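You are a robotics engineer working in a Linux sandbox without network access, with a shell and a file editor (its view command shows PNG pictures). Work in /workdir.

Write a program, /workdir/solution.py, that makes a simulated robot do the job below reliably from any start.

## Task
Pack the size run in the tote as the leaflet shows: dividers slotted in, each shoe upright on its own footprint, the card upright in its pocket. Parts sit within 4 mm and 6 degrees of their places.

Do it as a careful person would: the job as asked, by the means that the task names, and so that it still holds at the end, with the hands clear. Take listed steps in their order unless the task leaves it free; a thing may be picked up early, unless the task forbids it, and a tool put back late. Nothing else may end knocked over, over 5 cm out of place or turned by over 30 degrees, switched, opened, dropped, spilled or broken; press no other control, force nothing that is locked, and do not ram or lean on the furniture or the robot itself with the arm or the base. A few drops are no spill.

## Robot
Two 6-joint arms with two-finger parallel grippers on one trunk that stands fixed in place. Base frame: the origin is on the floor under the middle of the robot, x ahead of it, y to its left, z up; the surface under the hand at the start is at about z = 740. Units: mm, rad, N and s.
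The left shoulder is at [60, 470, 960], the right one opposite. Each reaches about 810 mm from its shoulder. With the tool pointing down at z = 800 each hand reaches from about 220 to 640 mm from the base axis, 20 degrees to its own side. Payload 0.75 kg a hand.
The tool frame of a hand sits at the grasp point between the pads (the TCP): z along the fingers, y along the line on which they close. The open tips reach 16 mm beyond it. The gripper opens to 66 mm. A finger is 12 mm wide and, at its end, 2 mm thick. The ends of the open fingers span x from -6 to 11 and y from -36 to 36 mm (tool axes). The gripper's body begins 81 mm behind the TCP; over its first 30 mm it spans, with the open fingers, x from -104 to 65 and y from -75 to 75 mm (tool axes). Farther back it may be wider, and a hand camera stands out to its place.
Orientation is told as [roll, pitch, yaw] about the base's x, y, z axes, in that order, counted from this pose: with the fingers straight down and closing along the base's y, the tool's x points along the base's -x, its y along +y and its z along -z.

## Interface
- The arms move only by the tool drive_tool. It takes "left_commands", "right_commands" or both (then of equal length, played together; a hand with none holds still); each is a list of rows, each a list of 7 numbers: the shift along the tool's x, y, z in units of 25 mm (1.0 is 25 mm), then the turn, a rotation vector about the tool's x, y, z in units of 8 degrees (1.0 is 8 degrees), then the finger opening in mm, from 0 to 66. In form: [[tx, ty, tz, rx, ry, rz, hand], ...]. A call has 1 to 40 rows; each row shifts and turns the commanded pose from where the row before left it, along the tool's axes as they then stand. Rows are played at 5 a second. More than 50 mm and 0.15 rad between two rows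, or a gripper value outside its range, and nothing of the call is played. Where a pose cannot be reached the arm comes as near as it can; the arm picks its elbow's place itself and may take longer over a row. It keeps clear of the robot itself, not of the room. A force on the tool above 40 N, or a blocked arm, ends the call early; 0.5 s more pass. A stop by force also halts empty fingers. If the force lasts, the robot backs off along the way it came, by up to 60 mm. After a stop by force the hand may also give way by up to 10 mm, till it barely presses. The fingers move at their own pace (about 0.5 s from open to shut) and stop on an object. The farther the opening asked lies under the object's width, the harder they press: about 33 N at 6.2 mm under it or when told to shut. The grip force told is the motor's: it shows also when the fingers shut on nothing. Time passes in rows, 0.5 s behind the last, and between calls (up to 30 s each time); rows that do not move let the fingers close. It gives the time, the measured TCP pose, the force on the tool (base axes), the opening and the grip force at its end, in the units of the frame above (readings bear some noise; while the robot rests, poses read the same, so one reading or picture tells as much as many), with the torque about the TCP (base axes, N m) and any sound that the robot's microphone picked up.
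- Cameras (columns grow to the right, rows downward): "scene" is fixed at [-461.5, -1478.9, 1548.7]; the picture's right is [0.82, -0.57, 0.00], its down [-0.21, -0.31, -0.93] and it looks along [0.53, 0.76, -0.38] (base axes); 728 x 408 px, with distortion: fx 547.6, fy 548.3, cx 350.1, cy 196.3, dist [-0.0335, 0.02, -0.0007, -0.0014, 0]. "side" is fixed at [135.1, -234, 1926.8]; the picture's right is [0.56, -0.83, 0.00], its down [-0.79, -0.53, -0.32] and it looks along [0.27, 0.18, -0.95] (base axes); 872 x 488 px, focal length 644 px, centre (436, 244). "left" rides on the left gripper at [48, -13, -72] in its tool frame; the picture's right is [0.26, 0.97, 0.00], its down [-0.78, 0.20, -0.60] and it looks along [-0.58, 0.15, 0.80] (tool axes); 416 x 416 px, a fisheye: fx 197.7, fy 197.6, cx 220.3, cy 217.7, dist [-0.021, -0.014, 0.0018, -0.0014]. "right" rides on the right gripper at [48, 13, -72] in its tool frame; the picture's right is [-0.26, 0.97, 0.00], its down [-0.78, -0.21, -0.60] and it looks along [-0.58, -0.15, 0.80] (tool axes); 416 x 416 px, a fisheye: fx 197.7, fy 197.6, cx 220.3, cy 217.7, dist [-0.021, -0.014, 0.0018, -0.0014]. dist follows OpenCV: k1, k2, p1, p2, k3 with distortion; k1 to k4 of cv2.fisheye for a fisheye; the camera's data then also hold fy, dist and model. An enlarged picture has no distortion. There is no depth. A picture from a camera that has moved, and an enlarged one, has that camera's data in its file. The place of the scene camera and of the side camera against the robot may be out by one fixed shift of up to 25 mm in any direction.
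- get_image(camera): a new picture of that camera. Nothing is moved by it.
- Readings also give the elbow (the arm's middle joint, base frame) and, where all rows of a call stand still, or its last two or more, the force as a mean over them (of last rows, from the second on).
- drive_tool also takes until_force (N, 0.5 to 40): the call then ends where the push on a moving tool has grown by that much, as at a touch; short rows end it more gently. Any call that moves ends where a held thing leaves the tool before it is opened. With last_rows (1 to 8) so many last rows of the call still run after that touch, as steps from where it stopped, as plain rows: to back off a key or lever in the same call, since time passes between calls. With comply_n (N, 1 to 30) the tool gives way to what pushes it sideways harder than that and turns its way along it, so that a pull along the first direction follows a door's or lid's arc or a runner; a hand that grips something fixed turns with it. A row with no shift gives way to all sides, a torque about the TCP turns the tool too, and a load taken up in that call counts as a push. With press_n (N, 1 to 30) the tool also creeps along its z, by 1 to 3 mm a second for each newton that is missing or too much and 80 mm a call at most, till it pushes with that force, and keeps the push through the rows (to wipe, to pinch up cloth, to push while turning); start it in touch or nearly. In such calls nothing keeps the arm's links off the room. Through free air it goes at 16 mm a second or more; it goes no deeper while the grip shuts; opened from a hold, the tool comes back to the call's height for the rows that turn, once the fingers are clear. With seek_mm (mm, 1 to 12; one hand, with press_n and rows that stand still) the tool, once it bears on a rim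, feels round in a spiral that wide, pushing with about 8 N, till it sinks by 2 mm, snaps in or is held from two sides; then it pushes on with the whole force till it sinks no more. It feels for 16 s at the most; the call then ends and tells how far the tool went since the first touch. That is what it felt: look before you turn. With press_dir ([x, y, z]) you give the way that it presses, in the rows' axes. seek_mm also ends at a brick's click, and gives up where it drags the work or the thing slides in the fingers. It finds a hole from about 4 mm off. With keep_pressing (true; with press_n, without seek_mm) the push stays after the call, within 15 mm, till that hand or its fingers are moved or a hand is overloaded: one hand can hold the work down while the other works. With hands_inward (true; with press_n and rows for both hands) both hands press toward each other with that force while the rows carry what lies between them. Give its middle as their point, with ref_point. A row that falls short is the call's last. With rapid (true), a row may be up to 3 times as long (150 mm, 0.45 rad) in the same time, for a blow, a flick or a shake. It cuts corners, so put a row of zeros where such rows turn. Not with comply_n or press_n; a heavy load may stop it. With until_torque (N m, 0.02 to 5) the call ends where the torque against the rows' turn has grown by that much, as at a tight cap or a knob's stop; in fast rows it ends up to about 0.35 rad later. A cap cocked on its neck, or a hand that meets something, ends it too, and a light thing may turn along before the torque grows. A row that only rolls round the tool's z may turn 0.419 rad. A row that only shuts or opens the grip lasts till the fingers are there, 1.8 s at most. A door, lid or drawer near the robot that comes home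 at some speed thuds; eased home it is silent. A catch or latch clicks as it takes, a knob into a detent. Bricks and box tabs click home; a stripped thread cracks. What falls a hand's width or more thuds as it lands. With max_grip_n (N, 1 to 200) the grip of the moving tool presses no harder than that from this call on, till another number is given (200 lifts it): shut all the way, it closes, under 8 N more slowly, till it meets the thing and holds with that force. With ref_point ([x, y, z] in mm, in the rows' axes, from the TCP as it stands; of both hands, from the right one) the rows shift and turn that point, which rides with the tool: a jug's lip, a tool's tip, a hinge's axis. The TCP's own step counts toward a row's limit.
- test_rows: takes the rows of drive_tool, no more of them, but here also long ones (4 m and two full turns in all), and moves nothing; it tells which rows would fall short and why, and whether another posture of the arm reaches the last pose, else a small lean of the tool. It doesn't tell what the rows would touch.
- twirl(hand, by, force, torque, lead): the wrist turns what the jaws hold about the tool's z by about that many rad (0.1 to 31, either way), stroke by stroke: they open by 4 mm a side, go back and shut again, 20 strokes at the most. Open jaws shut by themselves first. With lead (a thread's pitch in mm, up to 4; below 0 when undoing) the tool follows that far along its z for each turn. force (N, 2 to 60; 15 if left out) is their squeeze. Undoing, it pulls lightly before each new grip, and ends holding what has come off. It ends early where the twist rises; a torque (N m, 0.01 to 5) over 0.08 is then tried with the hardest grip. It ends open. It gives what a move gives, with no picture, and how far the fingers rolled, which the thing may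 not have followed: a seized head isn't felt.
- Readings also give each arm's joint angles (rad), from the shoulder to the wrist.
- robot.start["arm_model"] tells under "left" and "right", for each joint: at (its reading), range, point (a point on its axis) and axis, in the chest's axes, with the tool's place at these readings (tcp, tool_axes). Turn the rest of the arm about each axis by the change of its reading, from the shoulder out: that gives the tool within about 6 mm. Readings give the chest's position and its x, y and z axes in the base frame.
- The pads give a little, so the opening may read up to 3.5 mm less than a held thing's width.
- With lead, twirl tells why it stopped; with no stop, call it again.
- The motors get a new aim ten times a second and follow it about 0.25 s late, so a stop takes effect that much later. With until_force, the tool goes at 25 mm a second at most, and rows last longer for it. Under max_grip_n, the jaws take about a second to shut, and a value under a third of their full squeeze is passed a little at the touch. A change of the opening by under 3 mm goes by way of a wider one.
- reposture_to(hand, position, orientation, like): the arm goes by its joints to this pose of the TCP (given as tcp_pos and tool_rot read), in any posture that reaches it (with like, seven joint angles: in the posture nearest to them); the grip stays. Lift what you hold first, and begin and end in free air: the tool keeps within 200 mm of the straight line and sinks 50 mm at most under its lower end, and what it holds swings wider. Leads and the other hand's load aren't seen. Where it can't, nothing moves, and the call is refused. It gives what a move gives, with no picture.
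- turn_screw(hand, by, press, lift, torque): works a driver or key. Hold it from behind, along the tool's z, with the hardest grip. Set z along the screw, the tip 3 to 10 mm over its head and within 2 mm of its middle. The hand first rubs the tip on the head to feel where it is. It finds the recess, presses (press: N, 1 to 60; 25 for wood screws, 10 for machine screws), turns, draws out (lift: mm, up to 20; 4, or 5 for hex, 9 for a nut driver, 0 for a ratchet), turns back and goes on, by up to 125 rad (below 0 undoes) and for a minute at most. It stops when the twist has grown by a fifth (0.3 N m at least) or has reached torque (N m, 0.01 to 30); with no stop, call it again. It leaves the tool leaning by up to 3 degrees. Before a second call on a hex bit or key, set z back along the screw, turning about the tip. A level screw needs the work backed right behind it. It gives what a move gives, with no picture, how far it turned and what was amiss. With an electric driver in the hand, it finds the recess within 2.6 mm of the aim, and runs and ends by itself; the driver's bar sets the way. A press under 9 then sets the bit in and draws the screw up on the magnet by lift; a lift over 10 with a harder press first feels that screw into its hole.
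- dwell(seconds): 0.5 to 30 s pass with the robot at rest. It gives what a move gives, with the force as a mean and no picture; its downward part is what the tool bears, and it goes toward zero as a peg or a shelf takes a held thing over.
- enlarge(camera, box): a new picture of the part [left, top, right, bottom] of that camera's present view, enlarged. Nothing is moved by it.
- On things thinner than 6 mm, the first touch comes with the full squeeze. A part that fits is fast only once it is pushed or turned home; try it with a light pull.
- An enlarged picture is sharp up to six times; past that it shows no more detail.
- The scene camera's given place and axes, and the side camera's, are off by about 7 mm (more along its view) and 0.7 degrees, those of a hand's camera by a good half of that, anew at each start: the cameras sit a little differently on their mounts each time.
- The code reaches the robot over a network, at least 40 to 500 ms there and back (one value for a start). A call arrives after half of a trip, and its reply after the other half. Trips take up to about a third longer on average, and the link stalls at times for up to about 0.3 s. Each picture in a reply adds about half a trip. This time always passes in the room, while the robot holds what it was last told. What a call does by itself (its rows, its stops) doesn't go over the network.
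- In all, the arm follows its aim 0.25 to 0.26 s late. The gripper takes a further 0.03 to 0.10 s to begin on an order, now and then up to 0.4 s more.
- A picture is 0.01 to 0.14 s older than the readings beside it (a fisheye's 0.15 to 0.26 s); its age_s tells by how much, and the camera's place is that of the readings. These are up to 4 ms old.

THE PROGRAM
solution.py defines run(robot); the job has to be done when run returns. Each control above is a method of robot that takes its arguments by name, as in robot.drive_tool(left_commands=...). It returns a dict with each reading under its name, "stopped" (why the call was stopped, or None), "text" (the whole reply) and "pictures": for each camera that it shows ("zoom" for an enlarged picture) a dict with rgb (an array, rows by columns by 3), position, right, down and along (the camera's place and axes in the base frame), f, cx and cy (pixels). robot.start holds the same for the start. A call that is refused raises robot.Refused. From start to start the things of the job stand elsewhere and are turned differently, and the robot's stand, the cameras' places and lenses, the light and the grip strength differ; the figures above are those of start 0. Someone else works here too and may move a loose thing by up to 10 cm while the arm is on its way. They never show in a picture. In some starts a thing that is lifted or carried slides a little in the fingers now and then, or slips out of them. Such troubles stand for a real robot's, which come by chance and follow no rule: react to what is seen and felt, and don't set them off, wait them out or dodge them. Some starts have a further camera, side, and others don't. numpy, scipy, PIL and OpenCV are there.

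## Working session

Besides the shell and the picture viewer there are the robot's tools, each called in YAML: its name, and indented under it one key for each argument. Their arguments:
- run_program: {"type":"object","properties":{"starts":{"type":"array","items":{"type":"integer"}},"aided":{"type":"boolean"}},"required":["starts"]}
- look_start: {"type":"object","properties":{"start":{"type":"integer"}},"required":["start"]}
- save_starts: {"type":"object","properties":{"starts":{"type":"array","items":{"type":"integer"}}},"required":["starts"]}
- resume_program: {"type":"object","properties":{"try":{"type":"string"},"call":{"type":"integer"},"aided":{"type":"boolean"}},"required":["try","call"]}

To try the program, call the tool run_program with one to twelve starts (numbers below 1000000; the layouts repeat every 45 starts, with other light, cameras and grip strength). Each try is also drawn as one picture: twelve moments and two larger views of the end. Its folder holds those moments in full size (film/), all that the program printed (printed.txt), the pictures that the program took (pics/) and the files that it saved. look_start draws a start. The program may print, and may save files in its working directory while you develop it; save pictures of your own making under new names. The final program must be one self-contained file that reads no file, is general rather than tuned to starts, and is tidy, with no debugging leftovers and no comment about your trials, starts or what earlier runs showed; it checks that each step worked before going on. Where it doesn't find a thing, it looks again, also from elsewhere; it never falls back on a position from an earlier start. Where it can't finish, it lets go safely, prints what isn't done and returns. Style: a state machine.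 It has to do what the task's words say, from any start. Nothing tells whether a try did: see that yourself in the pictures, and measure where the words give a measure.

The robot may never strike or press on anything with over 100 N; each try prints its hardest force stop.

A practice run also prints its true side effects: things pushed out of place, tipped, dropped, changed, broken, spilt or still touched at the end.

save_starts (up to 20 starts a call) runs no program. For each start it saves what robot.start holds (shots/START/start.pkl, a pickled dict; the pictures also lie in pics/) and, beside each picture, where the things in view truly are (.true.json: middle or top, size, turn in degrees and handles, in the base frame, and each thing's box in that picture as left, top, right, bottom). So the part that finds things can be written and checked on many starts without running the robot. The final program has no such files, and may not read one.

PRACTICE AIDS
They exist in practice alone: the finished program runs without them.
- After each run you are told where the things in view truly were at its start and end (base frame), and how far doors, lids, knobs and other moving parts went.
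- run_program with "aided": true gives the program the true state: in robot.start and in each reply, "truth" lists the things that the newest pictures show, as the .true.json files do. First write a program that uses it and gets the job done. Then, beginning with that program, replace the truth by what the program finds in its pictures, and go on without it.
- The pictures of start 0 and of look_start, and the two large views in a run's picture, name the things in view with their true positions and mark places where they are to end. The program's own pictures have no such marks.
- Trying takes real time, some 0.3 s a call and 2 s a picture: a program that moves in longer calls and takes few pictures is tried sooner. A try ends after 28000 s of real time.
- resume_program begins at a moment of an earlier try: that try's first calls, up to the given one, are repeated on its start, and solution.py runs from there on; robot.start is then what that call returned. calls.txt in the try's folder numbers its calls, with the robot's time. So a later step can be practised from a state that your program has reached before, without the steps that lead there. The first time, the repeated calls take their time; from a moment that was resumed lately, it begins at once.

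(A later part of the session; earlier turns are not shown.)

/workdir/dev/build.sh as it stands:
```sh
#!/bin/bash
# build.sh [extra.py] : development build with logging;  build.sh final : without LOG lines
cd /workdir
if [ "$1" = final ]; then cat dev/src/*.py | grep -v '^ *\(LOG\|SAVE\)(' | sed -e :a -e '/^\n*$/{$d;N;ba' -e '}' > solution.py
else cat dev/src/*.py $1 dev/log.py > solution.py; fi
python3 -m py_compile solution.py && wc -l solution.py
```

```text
truly, at the end (base frame, mm): brown divider middle [395.0, -180.0, 774.0], turned 180.0 degrees; brown divider middle [395.0, -99.0, 774.0], turned 180.0 degrees; brown divider middle [395.0, -18.0, 774.0], turned 0.0 degrees; white divider middle [394.0, -100.0, 774.0], turned -90.0 degrees; pink shoe middle [308.0, 21.0, 775.0], turned -90.0 degrees; pink shoe middle [308.0, -59.0, 775.0], turned -90.0 degrees; yellow shoe middle [308.0, -141.0, 777.0], turned -90.0 degrees; yellow shoe middle [308.0, -221.0, 777.0], turned -90.0 degrees; green shoe middle [481.0, 23.0, 779.0], turned -90.0 degrees; green shoe middle [481.0, -59.0, 779.0], turned -90.0 degrees; red shoe middle [480.0, -138.0, 781.0], turned -90.0 degrees; red shoe middle [482.0, -221.0, 781.0], turned -90.0 degrees; size run card middle [219.0, -98.0, 800.0], turned -90.0 degrees; shoe strap middle [316.0, -221.0, 794.0], turned to -0.0 degrees (shut 0.0, open 110.0); shoe strap middle [490.0, -222.0, 800.0], turned to -0.0 degrees (shut 0.0, open 110.0); shoe strap middle [315.0, -140.0, 794.0], turned to -0.0 degrees (shut 0.0, open 110.0)
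truly, parts that move: shoe strap turns from 0 (shut) to 110 (open) degrees: -0 at the start, -0 to -0 on the way, -0 at the end; shoe strap turns from 0 (shut) to 110 (open) degrees: -0 at the start, -0 to -0 on the way, -0 at the end; shoe strap turns from 0 (shut) to 110 (open) degrees: -0 at the start, -0 to -0 on the way, -0 at the end; shoe strap turns from 0 (shut) to 110 (open) degrees: -0 at the start, -0 to -0 on the way, -0 at the end; shoe strap turns from 0 (shut) to 110 (open) degrees: -0 at the start, -0 to -0 on the way, -0 at the end; shoe strap turns from 0 (shut) to 110 (open) degrees: -0 at the start, -0 to -0 on the way, -0 at the end; shoe strap turns from 0 (shut) to 110 (open) degrees: -0 at the start, -0 to -0 on the way, -0 at the end; shoe strap turns from 0 (shut) to 110 (open) degrees: -0 at the start, -0 to -0 on the way, -0 at the end
pick: the left yellow shoe is not where it was
The tote is packed.

start 215: the program ran to its end; ended at 1957 s after 1077 calls; force stops 0; side effects: none; picture: runs/041_start215/film.png
truly, at the start (base frame, mm): brown divider middle [521.0, 236.0, 776.0], turned 5.0 degrees; brown divider middle [518.0, 272.0, 776.0], turned 5.0 degrees; brown divider middle [515.0, 308.0, 776.0], turned 5.0 degrees; white divider middle [512.0, 344.0, 776.0], turned 5.0 degrees; pink shoe middle [335.0, -315.0, 771.0], turned -86.0 degrees; pink shoe middle [315.0, -530.0, 771.0], turned 99.0 degrees; yellow shoe middle [298.0, 492.0, 773.0], turned 178.0 degrees; yellow shoe middle [557.0, -494.0, 773.0], turned 91.0 degrees; green shoe middle [311.0, -225.0, 775.0], turned -99.0 degrees; green shoe middle [527.0, -321.0, 775.0], turned 125.0 degrees; red shoe middle [346.0, -415.0, 778.0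], turned 92.0 degrees; red shoe middle [547.0, 481.0, 777.0], turned 179.0 degrees; size run card middle [284.0, 228.0, 776.0], turned -110.0 degrees; grooved tote middle [441.0, 0.0, 776.0], turned -90.0 degrees; shoe strap middle [319.0, -226.0, 793.0], turned to -0.0 degrees (shut 0.0, open 110.0); shoe strap middle [298.0, 485.0, 790.0], turned to -0.0 degrees (shut 0.0, open 110.0)
truly, at the end (base frame, mm): brown divider middle [444.0, -80.0, 774.0], turned 0.0 degrees; brown divider middle [444.0, 1.0, 774.0], turned 0.0 degrees; brown divider middle [444.0, 81.0, 774.0], turned 0.0 degrees; white divider middle [444.0, 1.0, 774.0], turned -90.0 degrees; pink shoe middle [356.0, 123.0, 775.0], turned -90.0 degrees; pink shoe middle [358.0, 42.0, 775.0], turned -89.0 degrees; yellow shoe middle [357.0, -40.0, 777.0], turned -91.0 degrees; yellow shoe middle [358.0, -122.0, 777.0], turned -89.0 degrees; green shoe middle [531.0, 122.0, 779.0], turned -90.0 degrees; green shoe middle [531.0, 42.0, 779.0], turned -90.0 degrees; red shoe middle [529.0, -40.0, 781.0], turned -90.0 degrees; red shoe middle [531.0, -121.0, 781.0], turned -90.0 degrees; size run card middle [268.0, 0.0, 800.0], turned 91.0 degrees; divider stand middle [516.0, 290.0, 752.0], turned -86.0 degrees; card stand middle [283.0, 229.0, 751.0], turned -110.0 degrees; shoe strap middle [365.0, -122.0, 794.0], turned to -0.0 degrees (shut 0.0, open 110.0)
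truly, parts that move: shoe strap turns from 0 (shut) to 110 (open) degrees: -0 at the start, -0 to -0 on the way, -0 at the end; shoe strap turns from 0 (shut) to 110 (open) degrees: -0 at the start, -0 to -0 on the way, -0 at the end; shoe strap turns from 0 (shut) to 110 (open) degrees: -0 at the start, -0 to -0 on the way, -0 at the end; shoe strap turns from 0 (shut) to 110 (open) degrees: -0 at the start, -0 to -0 on the way, -0 at the end; shoe strap turns from 0 (shut) to 110 (open) degrees: -0 at the start, -0 to -0 on the way, -0 at the end; shoe strap turns from 0 (shut) to 110 (open) degrees: -0 at the start, -0 to -0 on the way, -0 at the end; shoe strap turns from 0 (shut) to 110 (open) degrees: -0 at the start, -0 to -0 on the way, -0 at the end; shoe strap turns from 0 (shut) to 110 (open) degrees: -0 at the start, -0 to -0 on the way, -0 at the end
The tote is packed.

start 216: the program ran to its end; ended at 1871 s after 1082 calls; force stops 0; side effects: none; picture: runs/041_start216/film.png
truly, at the start (base frame, mm): brown divider middle [483.0, 245.0, 776.0], turned 6.0 degrees; brown divider middle [479.0, 281.0, 776.0], turned 6.0 degrees; brown divider middle [475.0, 317.0, 776.0], turned 6.0 degrees; white divider middle [471.0, 353.0, 776.0], turned 6.0 degrees; pink shoe middle [260.0, -343.0, 771.0], turned -85.0 degrees; pink shoe middle [483.0, -220.0, 771.0], turned -94.0 degrees; yellow shoe middle [260.0, 467.0, 773.0], turned -10.0 degrees; yellow shoe middle [404.0, -475.0, 773.0], turned 180.0 degrees; green shoe middle [299.0, -218.0, 775.0], turned -94.0 degrees; green shoe middle [469.0, -329.0, 775.0], turned 82.0 degrees; red shoe middle [270.0, -492.0, 778.0], turned -112.0 degrees; red shoe middle [473.0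, 498.0, 777.0], turned 102.0 degrees; size run card middle [240.0, 249.0, 776.0], turned -64.0 degrees; grooved tote middle [391.0, 0.0, 776.0], turned -90.0 degrees; shoe strap middle [307.0, -218.0, 793.0], turned to -0.0 degrees (shut 0.0, open 110.0); shoe strap middle [490.0, -221.0, 786.0], turned to -0.0 degrees (shut 0.0, open 110.0)
truly, at the end (base frame, mm): brown divider middle [393.0, -77.0, 774.0], turned 0.0 degrees; brown divider middle [394.0, 4.0, 774.0], turned 0.0 degrees; brown divider middle [395.0, 84.0, 774.0], turned 0.0 degrees; white divider middle [394.0, 3.0, 774.0], turned -90.0 degrees; pink shoe middle [308.0, 125.0, 775.0], turned -90.0 degrees; pink shoe middle [307.0, 44.0, 775.0], turned -90.0 degrees; yellow shoe middle [306.0, -37.0, 777.0], turned -91.0 degrees; yellow shoe middle [306.0, -118.0, 777.0], turned -90.0 degrees; green shoe middle [481.0, 126.0, 779.0], turned -91.0 degrees; green shoe middle [480.0, 44.0, 779.0], turned -90.0 degrees; red shoe middle [479.0, -37.0, 781.0], turned -90.0 degrees; red shoe middle [480.0, -118.0, 781.0], turned -90.0 degrees; size run card middle [218.0, 4.0, 800.0], turned 90.0 degrees; divider stand middle [477.0, 300.0, 752.0], turned -85.0 degrees; card stand middle [238.0, 248.0, 751.0], turned -64.0 degrees; shoe strap middle [314.0, -118.0, 794.0], turned to -0.0 degrees (shut 0.0, open 110.0)
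truly, parts that move: shoe strap turns from 0 (shut) to 110 (open) degrees: -0 at the start, -0 to -0 on the way, -0 at the end; shoe strap turns from 0 (shut) to 110 (open) degrees: -0 at the start, -0 to -0 on the way, -0 at the end; shoe strap turns from 0 (shut) to 110 (open) degrees: -0 at the start, -0 to -0 on the way, -0 at the end; shoe strap turns from 0 (shut) to 110 (open) degrees: -0 at the start, -0 to -0 on the way, -0 at the end; shoe strap turns from 0 (shut) to 110 (open) degrees: -0 at the start, -0 to -0 on the way, -0 at the end; shoe strap turns from 0 (shut) to 110 (open) degrees: -0 at the start, -0 to -0 on the way, -0 at the end; shoe strap turns from 0 (shut) to 110 (open) degrees: -0 at the start, -0 to -0 on the way, -0 at the end; shoe strap turns from 0 (shut) to 110 (open) degrees: -0 at the start, -0 to -0 on the way, -0 at the end
pick: the left yellow shoe is not where it was
survey: the left arm has not got to where it was sent
The tote is packed.

start 219: the program ran to its end; ended at 1365 s after 934 calls; force stops 0; side effects: none; picture: runs/041_start219/film.png
truly, at the start (base frame, mm): brown divider middle [494.0, 171.0, 776.0], turned -1.0 degrees; brown divider middle [495.0, 207.0, 776.0], turned -1.0 degrees; brown divider middle [496.0, 243.0, 776.0], turned -1.0 degrees; white divider middle [497.0, 278.0, 776.0], turned -1.0 degrees; pink shoe middle [329.0, -384.0, 771.0], turned -89.0 degrees; pink shoe middle [489.0, -274.0, 771.0], turned -92.0 degrees; yellow shoe middle [303.0, 393.0, 773.0], turned 9.0 degrees; yellow shoe middle [485.0, -568.0, 773.0], turned 25.0 degrees; green shoe middle [323.0, -283.0, 775.0], turned -97.0 degrees; green shoe middle [525.0, -393.0, 775.0], turned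 67.0 degrees; red shoe middle [321.0, -519.0, 778.0], turned 0.0 degrees; red shoe middle [614.0, 384.0, 777.0], turned -99.0 degrees; size run card middle [263.0, 261.0, 776.0], turned -101.0 degrees; shoe strap middle [302.0, 400.0, 790.0], turned to -0.0 degrees (shut 0.0, open 110.0); shoe strap middle [622.0, 383.0, 796.0], turned to -0.0 degrees (shut 0.0, open 110.0); divider stand middle [496.0, 225.0, 752.0], turned -91.0 degrees
truly, at the end (base frame, mm): brown divider middle [444.0, -130.0, 774.0], turned -180.0 degrees; brown divider middle [444.0, -49.0, 774.0], turned 0.0 degrees; brown divider middle [443.0, 31.0, 774.0], turned 0.0 degrees; white divider middle [444.0, -50.0, 774.0], turned -90.0 degrees; pink shoe middle [357.0, 71.0, 775.0], turned -90.0 degrees; pink shoe middle [356.0, -10.0, 775.0], turned -90.0 degrees; yellow shoe middle [359.0, -91.0, 777.0], turned -90.0 degrees; yellow shoe middle [358.0, -171.0, 777.0], turned -90.0 degrees; green shoe middle [529.0, 73.0, 779.0], turned -90.0 degrees; green shoe middle [530.0, -8.0, 779.0], turned -90.0 degrees; red shoe middle [531.0, -89.0, 781.0], turned -89.0 degrees; red shoe middle [531.0, -171.0, 781.0], turned -90.0 degrees; size run card middle [267.0, -49.0, 800.0], turned -89.0 degrees; shoe strap middle [366.0, -171.0, 794.0], turned to -0.0 degrees (shut 0.0, open 110.0); card stand middle [262.0, 262.0, 751.0], turned -100.0 degrees; divider stand middle [496.0, 225.0, 752.0], turned -92.0 degrees
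truly, parts that move: shoe strap turns from 0 (shut) to 110 (open) degrees: -0 at the start, -0 to -0 on the way, -0 at the end; shoe strap turns from 0 (shut) to 110 (open) degrees: -0 at the start, -0 to -0 on the way, -0 at the end; shoe strap turns from 0 (shut) to 110 (open) degrees: -0 at the start, -0 to -0 on the way, -0 at the end; shoe strap turns from 0 (shut) to 110 (open) degrees: -0 at the start, -0 to -0 on the way, -0 at the end; shoe strap turns from 0 (shut) to 110 (open) degrees: -0 at the start, -0 to -0 on the way, -0 at the end; shoe strap turns from 0 (shut) to 110 (open) degrees: -0 at the start, -0 to -0 on the way, -0 at the end; shoe strap turns from 0 (shut) to 110 (open) degrees: -0 at the start, -0 to -0 on the way, -0 at the end; shoe strap turns from 0 (shut) to 110 (open) degrees: -0 at the start, -0 to -0 on the way, -0 at the end
The tote is packed.

start 223: the program ran to its end; ended at 1687 s after 1095 calls; force stops 0; side effects: none; picture: runs/041_start223/film.png
truly, at the start (base frame, mm): brown divider middle [520.0, 141.0, 776.0], turned -4.0 degrees; brown divider middle [522.0, 177.0, 776.0], turned -4.0 degrees; brown divider middle [524.0, 213.0, 776.0], turned -4.0 degrees; white divider middle [526.0, 249.0, 776.0], turned -4.0 degrees; pink shoe middle [321.0, -467.0, 771.0], turned -86.0 degrees; pink shoe middle [508.0, -331.0, 771.0], turned -94.0 degrees; yellow shoe middle [365.0, 375.0, 773.0], turned 19.0 degrees; yellow shoe middle [560.0, -581.0, 773.0], turned -32.0 degrees; green shoe middle [330.0, -331.0, 775.0], turned -82.0 degrees; green shoe middle [507.0, -427.0, 775.0], turned 88.0 degrees; red shoe middle [313.0, -628.0, 778.0], turned 7.0 degrees; red shoe middle [551.0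, 423.0, 777.0], turned -145.0 degrees; size run card middle [297.0, 154.0, 776.0], turned -81.0 degrees; grooved tote middle [441.0, -100.0, 776.0], turned -90.0 degrees; shoe strap middle [338.0, -329.0, 793.0], turned to -0.0 degrees (shut 0.0, open 110.0); card stand middle [296.0, 154.0, 751.0], turned -81.0 degrees
truly, at the end (base frame, mm): brown divider middle [446.0, -181.0, 774.0], turned 180.0 degrees; brown divider middle [447.0, -99.0, 774.0], turned 180.0 degrees; brown divider middle [447.0, -19.0, 774.0], turned 0.0 degrees; white divider middle [447.0, -100.0, 774.0], turned -90.0 degrees; pink shoe middle [359.0, 21.0, 775.0], turned -90.0 degrees; pink shoe middle [359.0, -58.0, 775.0], turned -90.0 degrees; yellow shoe middle [360.0, -140.0, 777.0], turned -90.0 degrees; yellow shoe middle [360.0, -220.0, 777.0], turned -90.0 degrees; green shoe middle [532.0, 21.0, 779.0], turned -90.0 degrees; green shoe middle [534.0, -58.0, 779.0], turned -89.0 degrees; red shoe middle [532.0, -140.0, 781.0], turned -90.0 degrees; red shoe middle [532.0, -222.0, 781.0], turned -90.0 degrees; size run card middle [270.0, -98.0, 800.0], turned -90.0 degrees; shoe strap middle [367.0, -220.0, 794.0], turned to -0.0 degrees (shut 0.0, open 110.0); shoe strap middle [540.0, -222.0, 800.0], turned to -0.0 degrees (shut 0.0, open 110.0); shoe strap middle [368.0, -139.0, 794.0], turned to -0.0 degrees (shut 0.0, open 110.0)
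truly, parts that move: shoe strap turns from 0 (shut) to 110 (open) degrees: -0 at the start, -0 to -0 on the way, -0 at the end; shoe strap turns from 0 (shut) to 110 (open) degrees: -0 at the start, -0 to -0 on the way, -0 at the end; shoe strap turns from 0 (shut) to 110 (open) degrees: -0 at the start, -0 to -0 on the way, -0 at the end; shoe strap turns from 0 (shut) to 110 (open) degrees: -0 at the start, -0 to -0 on the way, -0 at the end; shoe strap turns from 0 (shut) to 110 (open) degrees: -0 at the start, -0 to -0 on the way, -0 at the end; shoe strap turns from 0 (shut) to 110 (open) degrees: -0 at the start, -0 to -0 on the way, -0 at the end; shoe strap turns from 0 (shut) to 110 (open) degrees: -0 at the start, -0 to -0 on the way, -0 at the end; shoe strap turns from 0 (shut) to 110 (open) degrees: -0 at the start, -0 to -0 on the way, -0 at the end
The tote is packed.

start 202: the program ran to its end; ended at 1877 s after 1232 calls; force stops 0; side effects: none; picture: runs/041_start202/film.png
truly, at the start (base frame, mm): brown divider middle [596.0, 160.0, 776.0], turned -3.0 degrees; brown divider middle [598.0, 196.0, 776.0], turned -3.0 degrees; brown divider middle [599.0, 232.0, 776.0], turned -3.0 degrees; white divider middle [601.0, 268.0, 776.0], turned -3.0 degrees; pink shoe middle [439.0, -418.0, 771.0], turned -85.0 degrees; pink shoe middle [620.0, -283.0, 771.0], turned -99.0 degrees; yellow shoe middle [399.0, 411.0, 773.0], turned 177.0 degrees; yellow shoe middle [654.0, -490.0, 773.0], turned -73.0 degrees; green shoe middle [419.0, -286.0, 775.0], turned -86.0 degrees; green shoe middle [644.0, -374.0, 775.0], turned 93.0 degrees; red shoe middle [455.0, -552.0, 778.0], turned -56.0 degrees; red shoe middle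 [594.0, 391.0, 777.0], turned 113.0 degrees; size run card middle [367.0, 196.0, 776.0], turned -92.0 degrees; card stand middle [366.0, 196.0, 751.0], turned -92.0 degrees; grooved tote middle [541.0, -50.0, 776.0], turned -90.0 degrees; shoe strap middle [426.0, -286.0, 793.0], turned to -0.0 degrees (shut 0.0, open 110.0)
truly, at the end (base frame, mm): brown divider middle [542.0, -132.0, 774.0], turned 180.0 degrees; brown divider middle [543.0, -50.0, 774.0], turned 0.0 degrees; brown divider middle [543.0, 30.0, 774.0], turned 0.0 degrees; white divider middle [543.0, -51.0, 774.0], turned -90.0 degrees; pink shoe middle [457.0, 70.0, 775.0], turned -91.0 degrees; pink shoe middle [457.0, -9.0, 775.0], turned -91.0 degrees; yellow shoe middle [455.0, -91.0, 777.0], turned -90.0 degrees; yellow shoe middle [456.0, -171.0, 777.0], turned -90.0 degrees; green shoe middle [631.0, 68.0, 779.0], turned -91.0 degrees; green shoe middle [630.0, -10.0, 779.0], turned -90.0 degrees; red shoe middle [630.0, -93.0, 781.0], turned -91.0 degrees; red shoe middle [628.0, -174.0, 781.0], turned -90.0 degrees; size run card middle [366.0, -49.0, 800.0], turned 90.0 degrees; shoe strap middle [463.0, -171.0, 794.0], turned to -0.0 degrees (shut 0.0, open 110.0); card stand middle [368.0, 196.0, 751.0], turned -92.0 degrees; shoe strap middle [463.0, -91.0, 794.0], turned to -0.0 degrees (shut 0.0, open 110.0)
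truly, parts that move: shoe strap turns from 0 (shut) to 110 (open) degrees: -0 at the start, -0 to -0 on the way, -0 at the end; shoe strap turns from 0 (shut) to 110 (open) degrees: -0 at the start, -0 to -0 on the way, -0 at the end; shoe strap turns from 0 (shut) to 110 (open) degrees: -0 at the start, -0 to -0 on the way, -0 at the end; shoe strap turns from 0 (shut) to 110 (open) degrees: -0 at the start, -0 to -0 on the way, -0 at the end; shoe strap turns from 0 (shut) to 110 (open) degrees: -0 at the start, -0 to -0 on the way, -0 at the end; shoe strap turns from 0 (shut) to 110 (open) degrees: -0 at the start, -0 to -0 on the way, -0 at the end; shoe strap turns from 0 (shut) to 110 (open) degrees: -0 at the start, -0 to -0 on the way, -0 at the end; shoe strap turns from 0 (shut) to 110 (open) degrees: -0 at the start, -0 to -0 on the way, -0 at the end
pick: the left arm was stopped: stopped in row 9 (left hand): the held thing left the tool; the commanded pose is now the measured one
pick: the left arm was stopped: stopped in row 9 (left hand): the held thing left the tool; the commanded pose is now the measured one
The tote is packed.

start 217: the program ran to its end; ended at 2317 s after 1391 calls; force stops 0; side effects: none; picture: runs/041_start217/film.png
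truly, at the start (base frame, mm): brown divider middle [612.0, 268.0, 776.0], turned -1.0 degrees; brown divider middle [612.0, 304.0, 776.0], turned -1.0 degrees; brown divider middle [613.0, 340.0, 776.0], turned -1.0 degrees; white divider middle [613.0, 376.0, 776.0], turned -1.0 degrees; pink shoe middle [421.0, -285.0, 771.0], turned -70.0 degrees; pink shoe middle [576.0, -212.0, 771.0], turned 169.0 degrees; yellow shoe middle [405.0, 484.0, 773.0], turned -8.0 degrees; yellow shoe middle [550.0, -413.0, 773.0], turned 1.0 degrees; green shoe middle [420.0, -179.0, 775.0], turned -90.0 degrees; green shoe middle [680.0, -308.0, 775.0], turned -16.0 degrees; red shoe middle [417.0, -401.0, 778.0], turned 86.0 degrees; red shoe middle [579.0, 513.0, 777.0], turned -83.0 degrees; size run card middle [393.0, 331.0, 776.0], turned -105.0 degrees; shoe strap middle [406.0, 492.0, 790.0], turned to -0.0 degrees (shut 0.0, open 110.0); card stand middle [391.0, 332.0, 751.0], turned -105.0 degrees; shoe strap middle [428.0, -179.0, 793.0], turned to -0.0 degrees (shut 0.0, open 110.0)
truly, at the end (base frame, mm): brown divider middle [544.0, -32.0, 774.0], turned 0.0 degrees; brown divider middle [543.0, 50.0, 774.0], turned 0.0 degrees; brown divider middle [544.0, 132.0, 774.0], turned 0.0 degrees; white divider middle [544.0, 50.0, 774.0], turned -90.0 degrees; pink shoe middle [458.0, 173.0, 775.0], turned -91.0 degrees; pink shoe middle [456.0, 91.0, 775.0], turned -91.0 degrees; yellow shoe middle [456.0, 10.0, 777.0], turned -91.0 degrees; yellow shoe middle [456.0, -71.0, 777.0], turned -90.0 degrees; green shoe middle [630.0, 172.0, 779.0], turned -91.0 degrees; green shoe middle [630.0, 92.0, 779.0], turned -91.0 degrees; red shoe middle [628.0, 8.0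, 781.0], turned -91.0 degrees; red shoe middle [629.0, -73.0, 781.0], turned -90.0 degrees; size run card middle [365.0, 51.0, 800.0], turned -90.0 degrees; card stand middle [393.0, 331.0, 751.0], turned -105.0 degrees; shoe strap middle [465.0, 173.0, 790.0], turned to -0.0 degrees (shut 0.0, open 110.0); divider stand middle [612.0, 323.0, 752.0], turned -91.0 degrees
truly, parts that move: shoe strap turns from 0 (shut) to 110 (open) degrees: -0 at the start, -0 to -0 on the way, -0 at the end; shoe strap turns from 0 (shut) to 110 (open) degrees: -0 at the start, -0 to -0 on the way, -0 at the end; shoe strap turns from 0 (shut) to 110 (open) degrees: -0 at the start, -0 to -0 on the way, -0 at the end; shoe strap turns from 0 (shut) to 110 (open) degrees: -0 at the start, -0 to -0 on the way, -0 at the end; shoe strap turns from 0 (shut) to 110 (open) degrees: -0 at the start, -0 to -0 on the way, -0 at the end; shoe strap turns from 0 (shut) to 110 (open) degrees: -0 at the start, -0 to -0 on the way, -0 at the end; shoe strap turns from 0 (shut) to 110 (open) degrees: -0 at the start, -0 to -0 on the way, -0 at the end; shoe strap turns from 0 (shut) to 110 (open) degrees: -0 at the start, -0 to -0 on the way, -0 at the end
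insert: the right divider has not gone into its slots
insert: the right divider has not gone into its slots
The tote is packed.

start 199: the program ran to its end; ended at 1724 s after 1103 calls; force stops 0; side effects: none; picture: runs/041_start199/film.png
truly, at the start (base frame, mm): brown divider middle [556.0, 131.0, 776.0], turned -2.0 degrees; brown divider middle [557.0, 167.0, 776.0], turned -2.0 degrees; brown divider middle [558.0, 203.0, 776.0], turned -2.0 degrees; white divider middle [559.0, 239.0, 776.0], turned -2.0 degrees; pink shoe middle [396.0, -460.0, 771.0], turned -102.0 degrees; pink shoe middle [585.0, -328.0, 771.0], turned -103.0 degrees; yellow shoe middle [390.0, 381.0, 773.0], turned 35.0 degrees; yellow shoe middle [630.0, -581.0, 773.0], turned -11.0 degrees; green shoe middle [379.0, -328.0, 775.0], turned -96.0 degrees; green shoe middle [567.0, -428.0, 775.0], turned 94.0 degrees; red shoe middle [439.0, -597.0, 778.0], turned -100.0 degrees; red shoe middle [586.0, 367.0, 777.0], turned 5.0 degrees; size run card middle [337.0, 230.0, 776.0], turned -67.0 degrees; card stand middle [336.0, 229.0, 751.0], turned -67.0 degrees; shoe strap middle [386.0, 387.0, 790.0], turned to -0.0 degrees (shut 0.0, open 110.0); grooved tote middle [491.0, -100.0, 776.0], turned -90.0 degrees
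truly, at the end (base frame, mm): brown divider middle [494.0, -182.0, 774.0], turned 180.0 degrees; brown divider middle [495.0, -101.0, 774.0], turned 180.0 degrees; brown divider middle [495.0, -21.0, 774.0], turned 0.0 degrees; white divider middle [494.0, -101.0, 774.0], turned -90.0 degrees; pink shoe middle [407.0, 20.0, 775.0], turned -90.0 degrees; pink shoe middle [408.0, -60.0, 775.0], turned -90.0 degrees; yellow shoe middle [407.0, -141.0, 777.0], turned -90.0 degrees; yellow shoe middle [408.0, -222.0, 777.0], turned -90.0 degrees; green shoe middle [581.0, 21.0, 779.0], turned -90.0 degrees; green shoe middle [581.0, -61.0, 779.0], turned -90.0 degrees; red shoe middle [580.0, -143.0, 781.0], turned -90.0 degrees; red shoe middle [580.0, -222.0, 781.0], turned -90.0 degrees; size run card middle [319.0, -102.0, 800.0], turned 90.0 degrees; shoe strap middle [415.0, -222.0, 794.0], turned to -0.0 degrees (shut 0.0, open 110.0); card stand middle [335.0, 229.0, 751.0], turned -67.0 degrees; shoe strap middle [415.0, -141.0, 794.0], turned to -0.0 degrees (shut 0.0, open 110.0)
truly, parts that move: shoe strap turns from 0 (shut) to 110 (open) degrees: -0 at the start, -0 to -0 on the way, -0 at the end; shoe strap turns from 0 (shut) to 110 (open) degrees: -0 at the start, -0 to -0 on the way, -0 at the end; shoe strap turns from 0 (shut) to 110 (open) degrees: -0 at the start, -0 to -0 on the way, -0 at the end; shoe strap turns from 0 (shut) to 110 (open) degrees: -0 at the start, -0 to -0 on the way, -0 at the end; shoe strap turns from 0 (shut) to 110 (open) degrees: -0 at the start, -0 to -0 on the way, -0 at the end; shoe strap turns from 0 (shut) to 110 (open) degrees: -0 at the start, -0 to -0 on the way, -0 at the end; shoe strap turns from 0 (shut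) to 110 (open) degrees: -0 at the start, -0 to -0 on the way, -0 at the end; shoe strap turns from 0 (shut) to 110 (open) degrees: -0 at the start, -0 to -0 on the way, -0 at the end
The tote is packed.

start 209: the program ran to its end; ended at 1706 s after 1069 calls; force stops 0; side effects: none; picture: runs/041_start209/film.png
truly, at the start (base frame, mm): brown divider middle [575.0, 123.0, 776.0], turned 3.0 degrees; brown divider middle [573.0, 159.0, 776.0], turned 3.0 degrees; brown divider middle [572.0, 195.0, 776.0], turned 3.0 degrees; white divider middle [570.0, 231.0, 776.0], turned 3.0 degrees; pink shoe middle [373.0, -423.0, 771.0], turned -86.0 degrees; pink shoe middle [574.0, -342.0, 771.0], turned -91.0 degrees; yellow shoe middle [354.0, 369.0, 773.0], turned -65.0 degrees; yellow shoe middle [556.0, -551.0, 773.0], turned -41.0 degrees; green shoe middle [312.0, -330.0, 775.0], turned -82.0 degrees; green shoe middle [542.0, -428.0, 775.0], turned 88.0 degrees; red shoe middle [337.0, -581.0, 778.0], turned -133.0 degrees; red shoe middle [511.0, 371.0, 777.0], turned -167.0 degrees; size run card middle [354.0, 204.0, 776.0], turned -86.0 degrees; card stand middle [353.0, 204.0, 751.0], turned -86.0 degrees; shoe strap middle [361.0, 373.0, 790.0], turned to -0.0 degrees (shut 0.0, open 110.0); grooved tote middle [441.0, -100.0, 776.0], turned -90.0 degrees
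truly, at the end (base frame, mm): brown divider middle [445.0, -182.0, 774.0], turned -180.0 degrees; brown divider middle [445.0, -100.0, 774.0], turned -180.0 degrees; brown divider middle [445.0, -20.0, 774.0], turned 0.0 degrees; white divider middle [446.0, -100.0, 774.0], turned -90.0 degrees; pink shoe middle [357.0, 19.0, 775.0], turned -89.0 degrees; pink shoe middle [357.0, -60.0, 775.0], turned -90.0 degrees; yellow shoe middle [358.0, -140.0, 777.0], turned -90.0 degrees; yellow shoe middle [359.0, -221.0, 777.0], turned -90.0 degrees; green shoe middle [531.0, 19.0, 779.0], turned -90.0 degrees; green shoe middle [531.0, -60.0, 779.0], turned -89.0 degrees; red shoe middle [531.0, -140.0, 781.0], turned -90.0 degrees; red shoe middle [533.0, -222.0, 781.0], turned -90.0 degrees; size run card middle [268.0, -102.0, 800.0], turned 91.0 degrees; shoe strap middle [366.0, -221.0, 794.0], turned to -0.0 degrees (shut 0.0, open 110.0); shoe strap middle [541.0, -222.0, 800.0], turned to -0.0 degrees (shut 0.0, open 110.0); shoe strap middle [366.0, -140.0, 794.0], turned to -0.0 degrees (shut 0.0, open 110.0)
truly, parts that move: shoe strap turns from 0 (shut) to 110 (open) degrees: -0 at the start, -0 to -0 on the way, -0 at the end; shoe strap turns from 0 (shut) to 110 (open) degrees: -0 at the start, -0 to -0 on the way, -0 at the end; shoe strap turns from 0 (shut) to 110 (open) degrees: -0 at the start, -0 to -0 on the way, -0 at the end; shoe strap turns from 0 (shut) to 110 (open) degrees: -0 at the start, -0 to -0 on the way, -0 at the end; shoe strap turns from 0 (shut) to 110 (open) degrees: -0 at the start, -0 to -0 on the way, -0 at the end; shoe strap turns from 0 (shut) to 110 (open) degrees: -0 at the start, -0 to -0 on the way, -0 at the end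; shoe strap turns from 0 (shut) to 110 (open) degrees: -0 at the start, -0 to -0 on the way, -0 at the end; shoe strap turns from 0 (shut) to 110 (open) degrees: -0 at the start, -0 to -0 on the way, -0 at the end
pick: the left pink shoe is not where it was
The tote is packed.
```

```bash
cd /workdir/dev; cp ../solution.py /workdir/dev/final_041.py; cp -r src v8; cat err.py; python3 err.py <<'E'
44 444 -79 445 2 445 83 444 2 358 125 359 43 358 -37 355 -119 530 123 533 41 530 -39 528 -120 268 4
191 545 -131 544 -50 545 31 544 -50 457 72 458 -10 458 -89 458 -172 630 73 630 -9 629 -90 629 -170 367 -50
212 493 -131 493 -51 494 30 493 -51 407 71 407 -11 407 -91 407 -171 580 70 580 -11 580 -91 579 -173 317 -52
213 395 -180 395 -99 395 -18 394 -100 308 21 308 -59 308 -141 308 -221 481 23 481 -59 480 -138 482 -221 219 -98
215 444 -80 444 1 444 81 444 1 356 123 358 42 357 -40 358 -122 531 122 531 42 529 -40 531 -121 268 0
216 393 -77 394 4 395 84 394 3 308 125 307 44 306 -37 306 -118 481 126 480 44 479 -37 480 -118 218 4
219 444 -130 444 -49 443 31 444 -50 357 71 356 -10 359 -91 358 -171 529 73 530 -8 531 -89 531 -171 267 -49
223 446 -181 447 -99 447 -19 447 -100 359 21 359 -58 360 -140 360 -220 532 21 534 -58 532 -140 532 -222 270 -98
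202 542 -132 543 -50 543 30 543 -51 457 70 457 -9 455 -91 456 -171 631 68 630 -10 630 -93 628 -174 366 -49
217 544 -32 543 50 544 132 544 50 458 173 456 91 456 10 456 -71 630 172 630 92 628 8 629 -73 365 51
199 494 -182 495 -101 495 -21 494 -101 407 20 408 -60 407 -141 408 -222 581 21 581 -61 580 -143 580 -222 319 -102
209 445 -182 445 -100 445 -20 446 -100 357 19 357 -60 358 -140 359 -221 531 19 531 -60 531 -140 533 -222 268 -102
E
ls ../runs/041_start44 ../runs/041_start44/film
```

```text
# lines: start, then x y of 3 brown, white, 8 shoes, card
import sys,numpy as np
np.set_printoptions(precision=1,suppress=True,linewidth=200)
P=np.array([(0,-81),(0,0),(0,81),(0,0)]+[(173*(i//4-.5)-.5,81*(1.5-i%4)) for i in range(8)]+[(-177.5,0)])
A=[]
for l in sys.stdin:
    v=list(map(float,l.split())); X=np.array(v[1:27]).reshape(-1,2); a=np.radians(v[27]) if len(v)>27 else 0
    Q=P@np.array([[np.cos(a),np.sin(a)],[-np.sin(a),np.cos(a)]]); E=X-Q-(X-Q)[:4].mean(0); n=np.linalg.norm(E,axis=1); A.append(E)
    print(int(v[0]),n,'max',n.max().round(1))
print(np.mean(A,0).T,np.std(A,0).T,sep='\n')
44 [0.5 0.5 0.5 0.5 1.6 1.6 1.6 2.5 0.7 2.9 0.7 2.5 2.2] max 2.9
191 [0.5 0.5 0.5 0.5 0.7 0.7 1.6 0.7 1.6 0.7 1.6 2.1 0. ] max 2.1
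212 [0.8 0.4 0.8 0.4 0.8 1.1 0.8 1.5 1.1 1.1 0.8 0.8 1.8] max 1.8
213 [0.4 0.4 0.4 1.1 1.3 0.4 1.3 0.4 0.8 0.4 1.9 1.3 2.2] max 2.2
215 [0.2 0.2 0.8 0.2 1.2 1.2 0.2 1.6 1.  1.2 1.  1.  1.7] max 1.7
216 [1.1 0.5 1.1 0.5 1.  0.  1.  1.  1.4 0.  1.  0.  1.6] max 1.6
219 [0.6 0.6 0.9 0.6 1.  1.2 2.5 1.2 1.2 1.  1.6 1.2 0.9] max 2.5
223 [0.8 0.8 0.4 0.4 1.1 1.5 0.4 1.3 1.1 1.8 0.8 1.1 1.9] max 1.9
202 [0.8 0.8 0.4 0.4 1.5 1.8 0.8 1.3 3.6 1.3 2.2 1.9 1.9] max 3.6
217 [1.  0.8 1.  0.2 2.  0.9 0.9 0.9 0.6 1.5 2.3 1.7 1.6] max 2.3
199 [0.6 0.6 0.9 0.6 0.6 0.9 0.9 0.9 0.9 0.6 1.3 0.9 2.1] max 2.1
209 [0.6 0.6 0.6 0.9 2.4 1.2 1.  1.2 2.  0.2 1.  1.8 1.5] max 2.4
[[-0.2  0.   0.3 -0.1  0.1  0.2  0.1  0.1  0.3  0.6 -0.4 -0.1  0.9]
 [ 0.   0.3 -0.2 -0.1 -0.1  0.2  0.3  0.4 -0.1  0.2 -0.  -0.3  0.4]]
[[0.5 0.4 0.4 0.4 0.8 0.9 0.8 1.  0.9 0.8 0.9 1.2 0.9]
 [0.5 0.3 0.5 0.3 1.  0.7 0.8 0.8 1.2 0.8 1.  0.8 1.2]]
../runs/041_start44:
calls.txt
film
film.png
pics
printed.txt
solution.py

../runs/041_start44/film:
00_0s.png
01_59s.png
02_104s.png
03_187s.png
04_319s.png
05_490s.png
06_678s.png
07_952s.png
08_1172s.png
09_1457s.png
10_1700s.png
11_1999s.png
```

View /workdir/runs/041_start44/film.png

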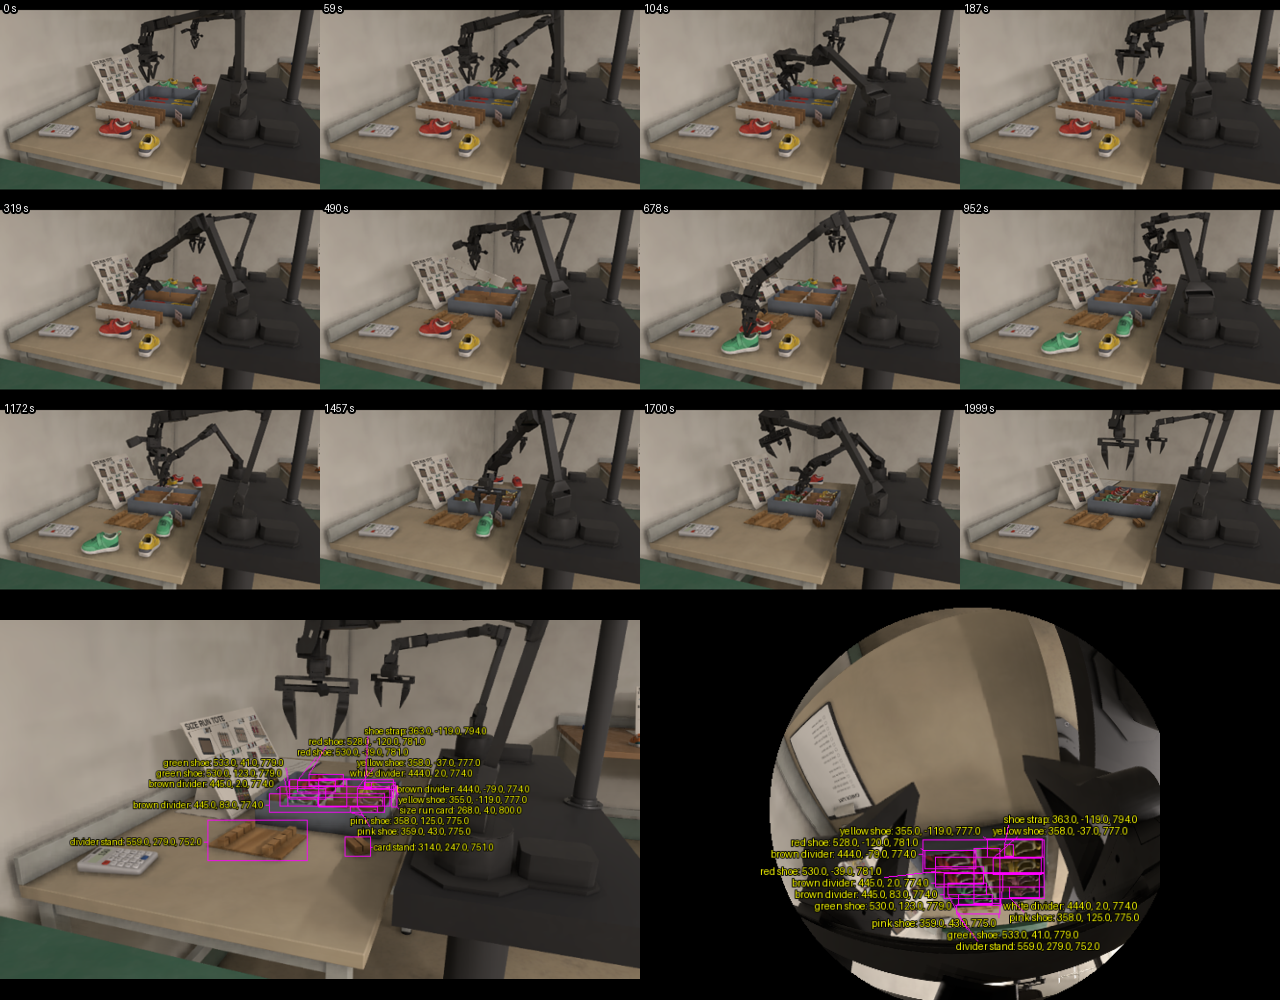

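```bash
cd /workdir; head -c 600 runs/041_start216/calls.txt; echo; grep -n "reposture" runs/041_start216/calls.txt runs/041_start44/calls.txt | cut -c1-330; echo; for f in runs/0[23]*/log.txt runs/040*/log.txt; do grep -B40 "left the tool" $f | grep -E "== |TROUBLE" | grep -B1 TROUBLE | grep "== " | awk -v f=$f '{print $4,$NF}'; done | sort | uniq -c
```

```text
1 1.2 s reposture_to
2 2.2 s reposture_to
3 4.8 s drive_tool
4 6.0 s dwell
5 6.3 s get_image
6 10.7 s drive_tool
7 12.0 s dwell
8 12.2 s get_image
9 15.9 s drive_tool
10 17.2 s dwell
11 17.4 s get_image
12 23.0 s drive_tool
13 24.3 s dwell
14 24.6 s get_image
15 30.9 s drive_tool
16 32.2 s dwell
17 32.5 s get_image
18 42.4 s drive_tool
19 43.5 s drive_tool
20 44.8 s dwell
21 45.0 s get_image
22 55.0 s drive_tool
23 58.1 s drive_tool
24 59.4 s dwell
25 59.7 s get_image
26 63.4 s drive_tool
27 64.7 s dwell
28 65.0 s get_image
29 74.0 s drive_tool
30 75.3 s dwell
31 75.6 s get_image
32 81.2 s dri
runs/041_start216/calls.txt:1:1 1.2 s reposture_to
runs/041_start216/calls.txt:2:2 2.2 s reposture_to
runs/041_start216/calls.txt:674:674 1153.0 s reposture_to
runs/041_start44/calls.txt:1:1 1.1 s reposture_to
runs/041_start44/calls.txt:2:2 2.0 s reposture_to
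runs/041_start44/calls.txt:500:500 745.5 s reposture_to
runs/041_start44/calls.txt:967:967 1473.7 s reposture_to
runs/041_start44/calls.txt:1227:1227 1858.8 s reposture_to

     12 carry shoe
     39 pick shoe
      1 set_down shoe
```

```bash
cd /workdir
rm -rf runs/02*/v runs/03[0-6]*/v; df -h . | tail -1; dev/build.sh
```

```text
/dev/vda        252G   27G   55G  33% /
2239 solution.py
```

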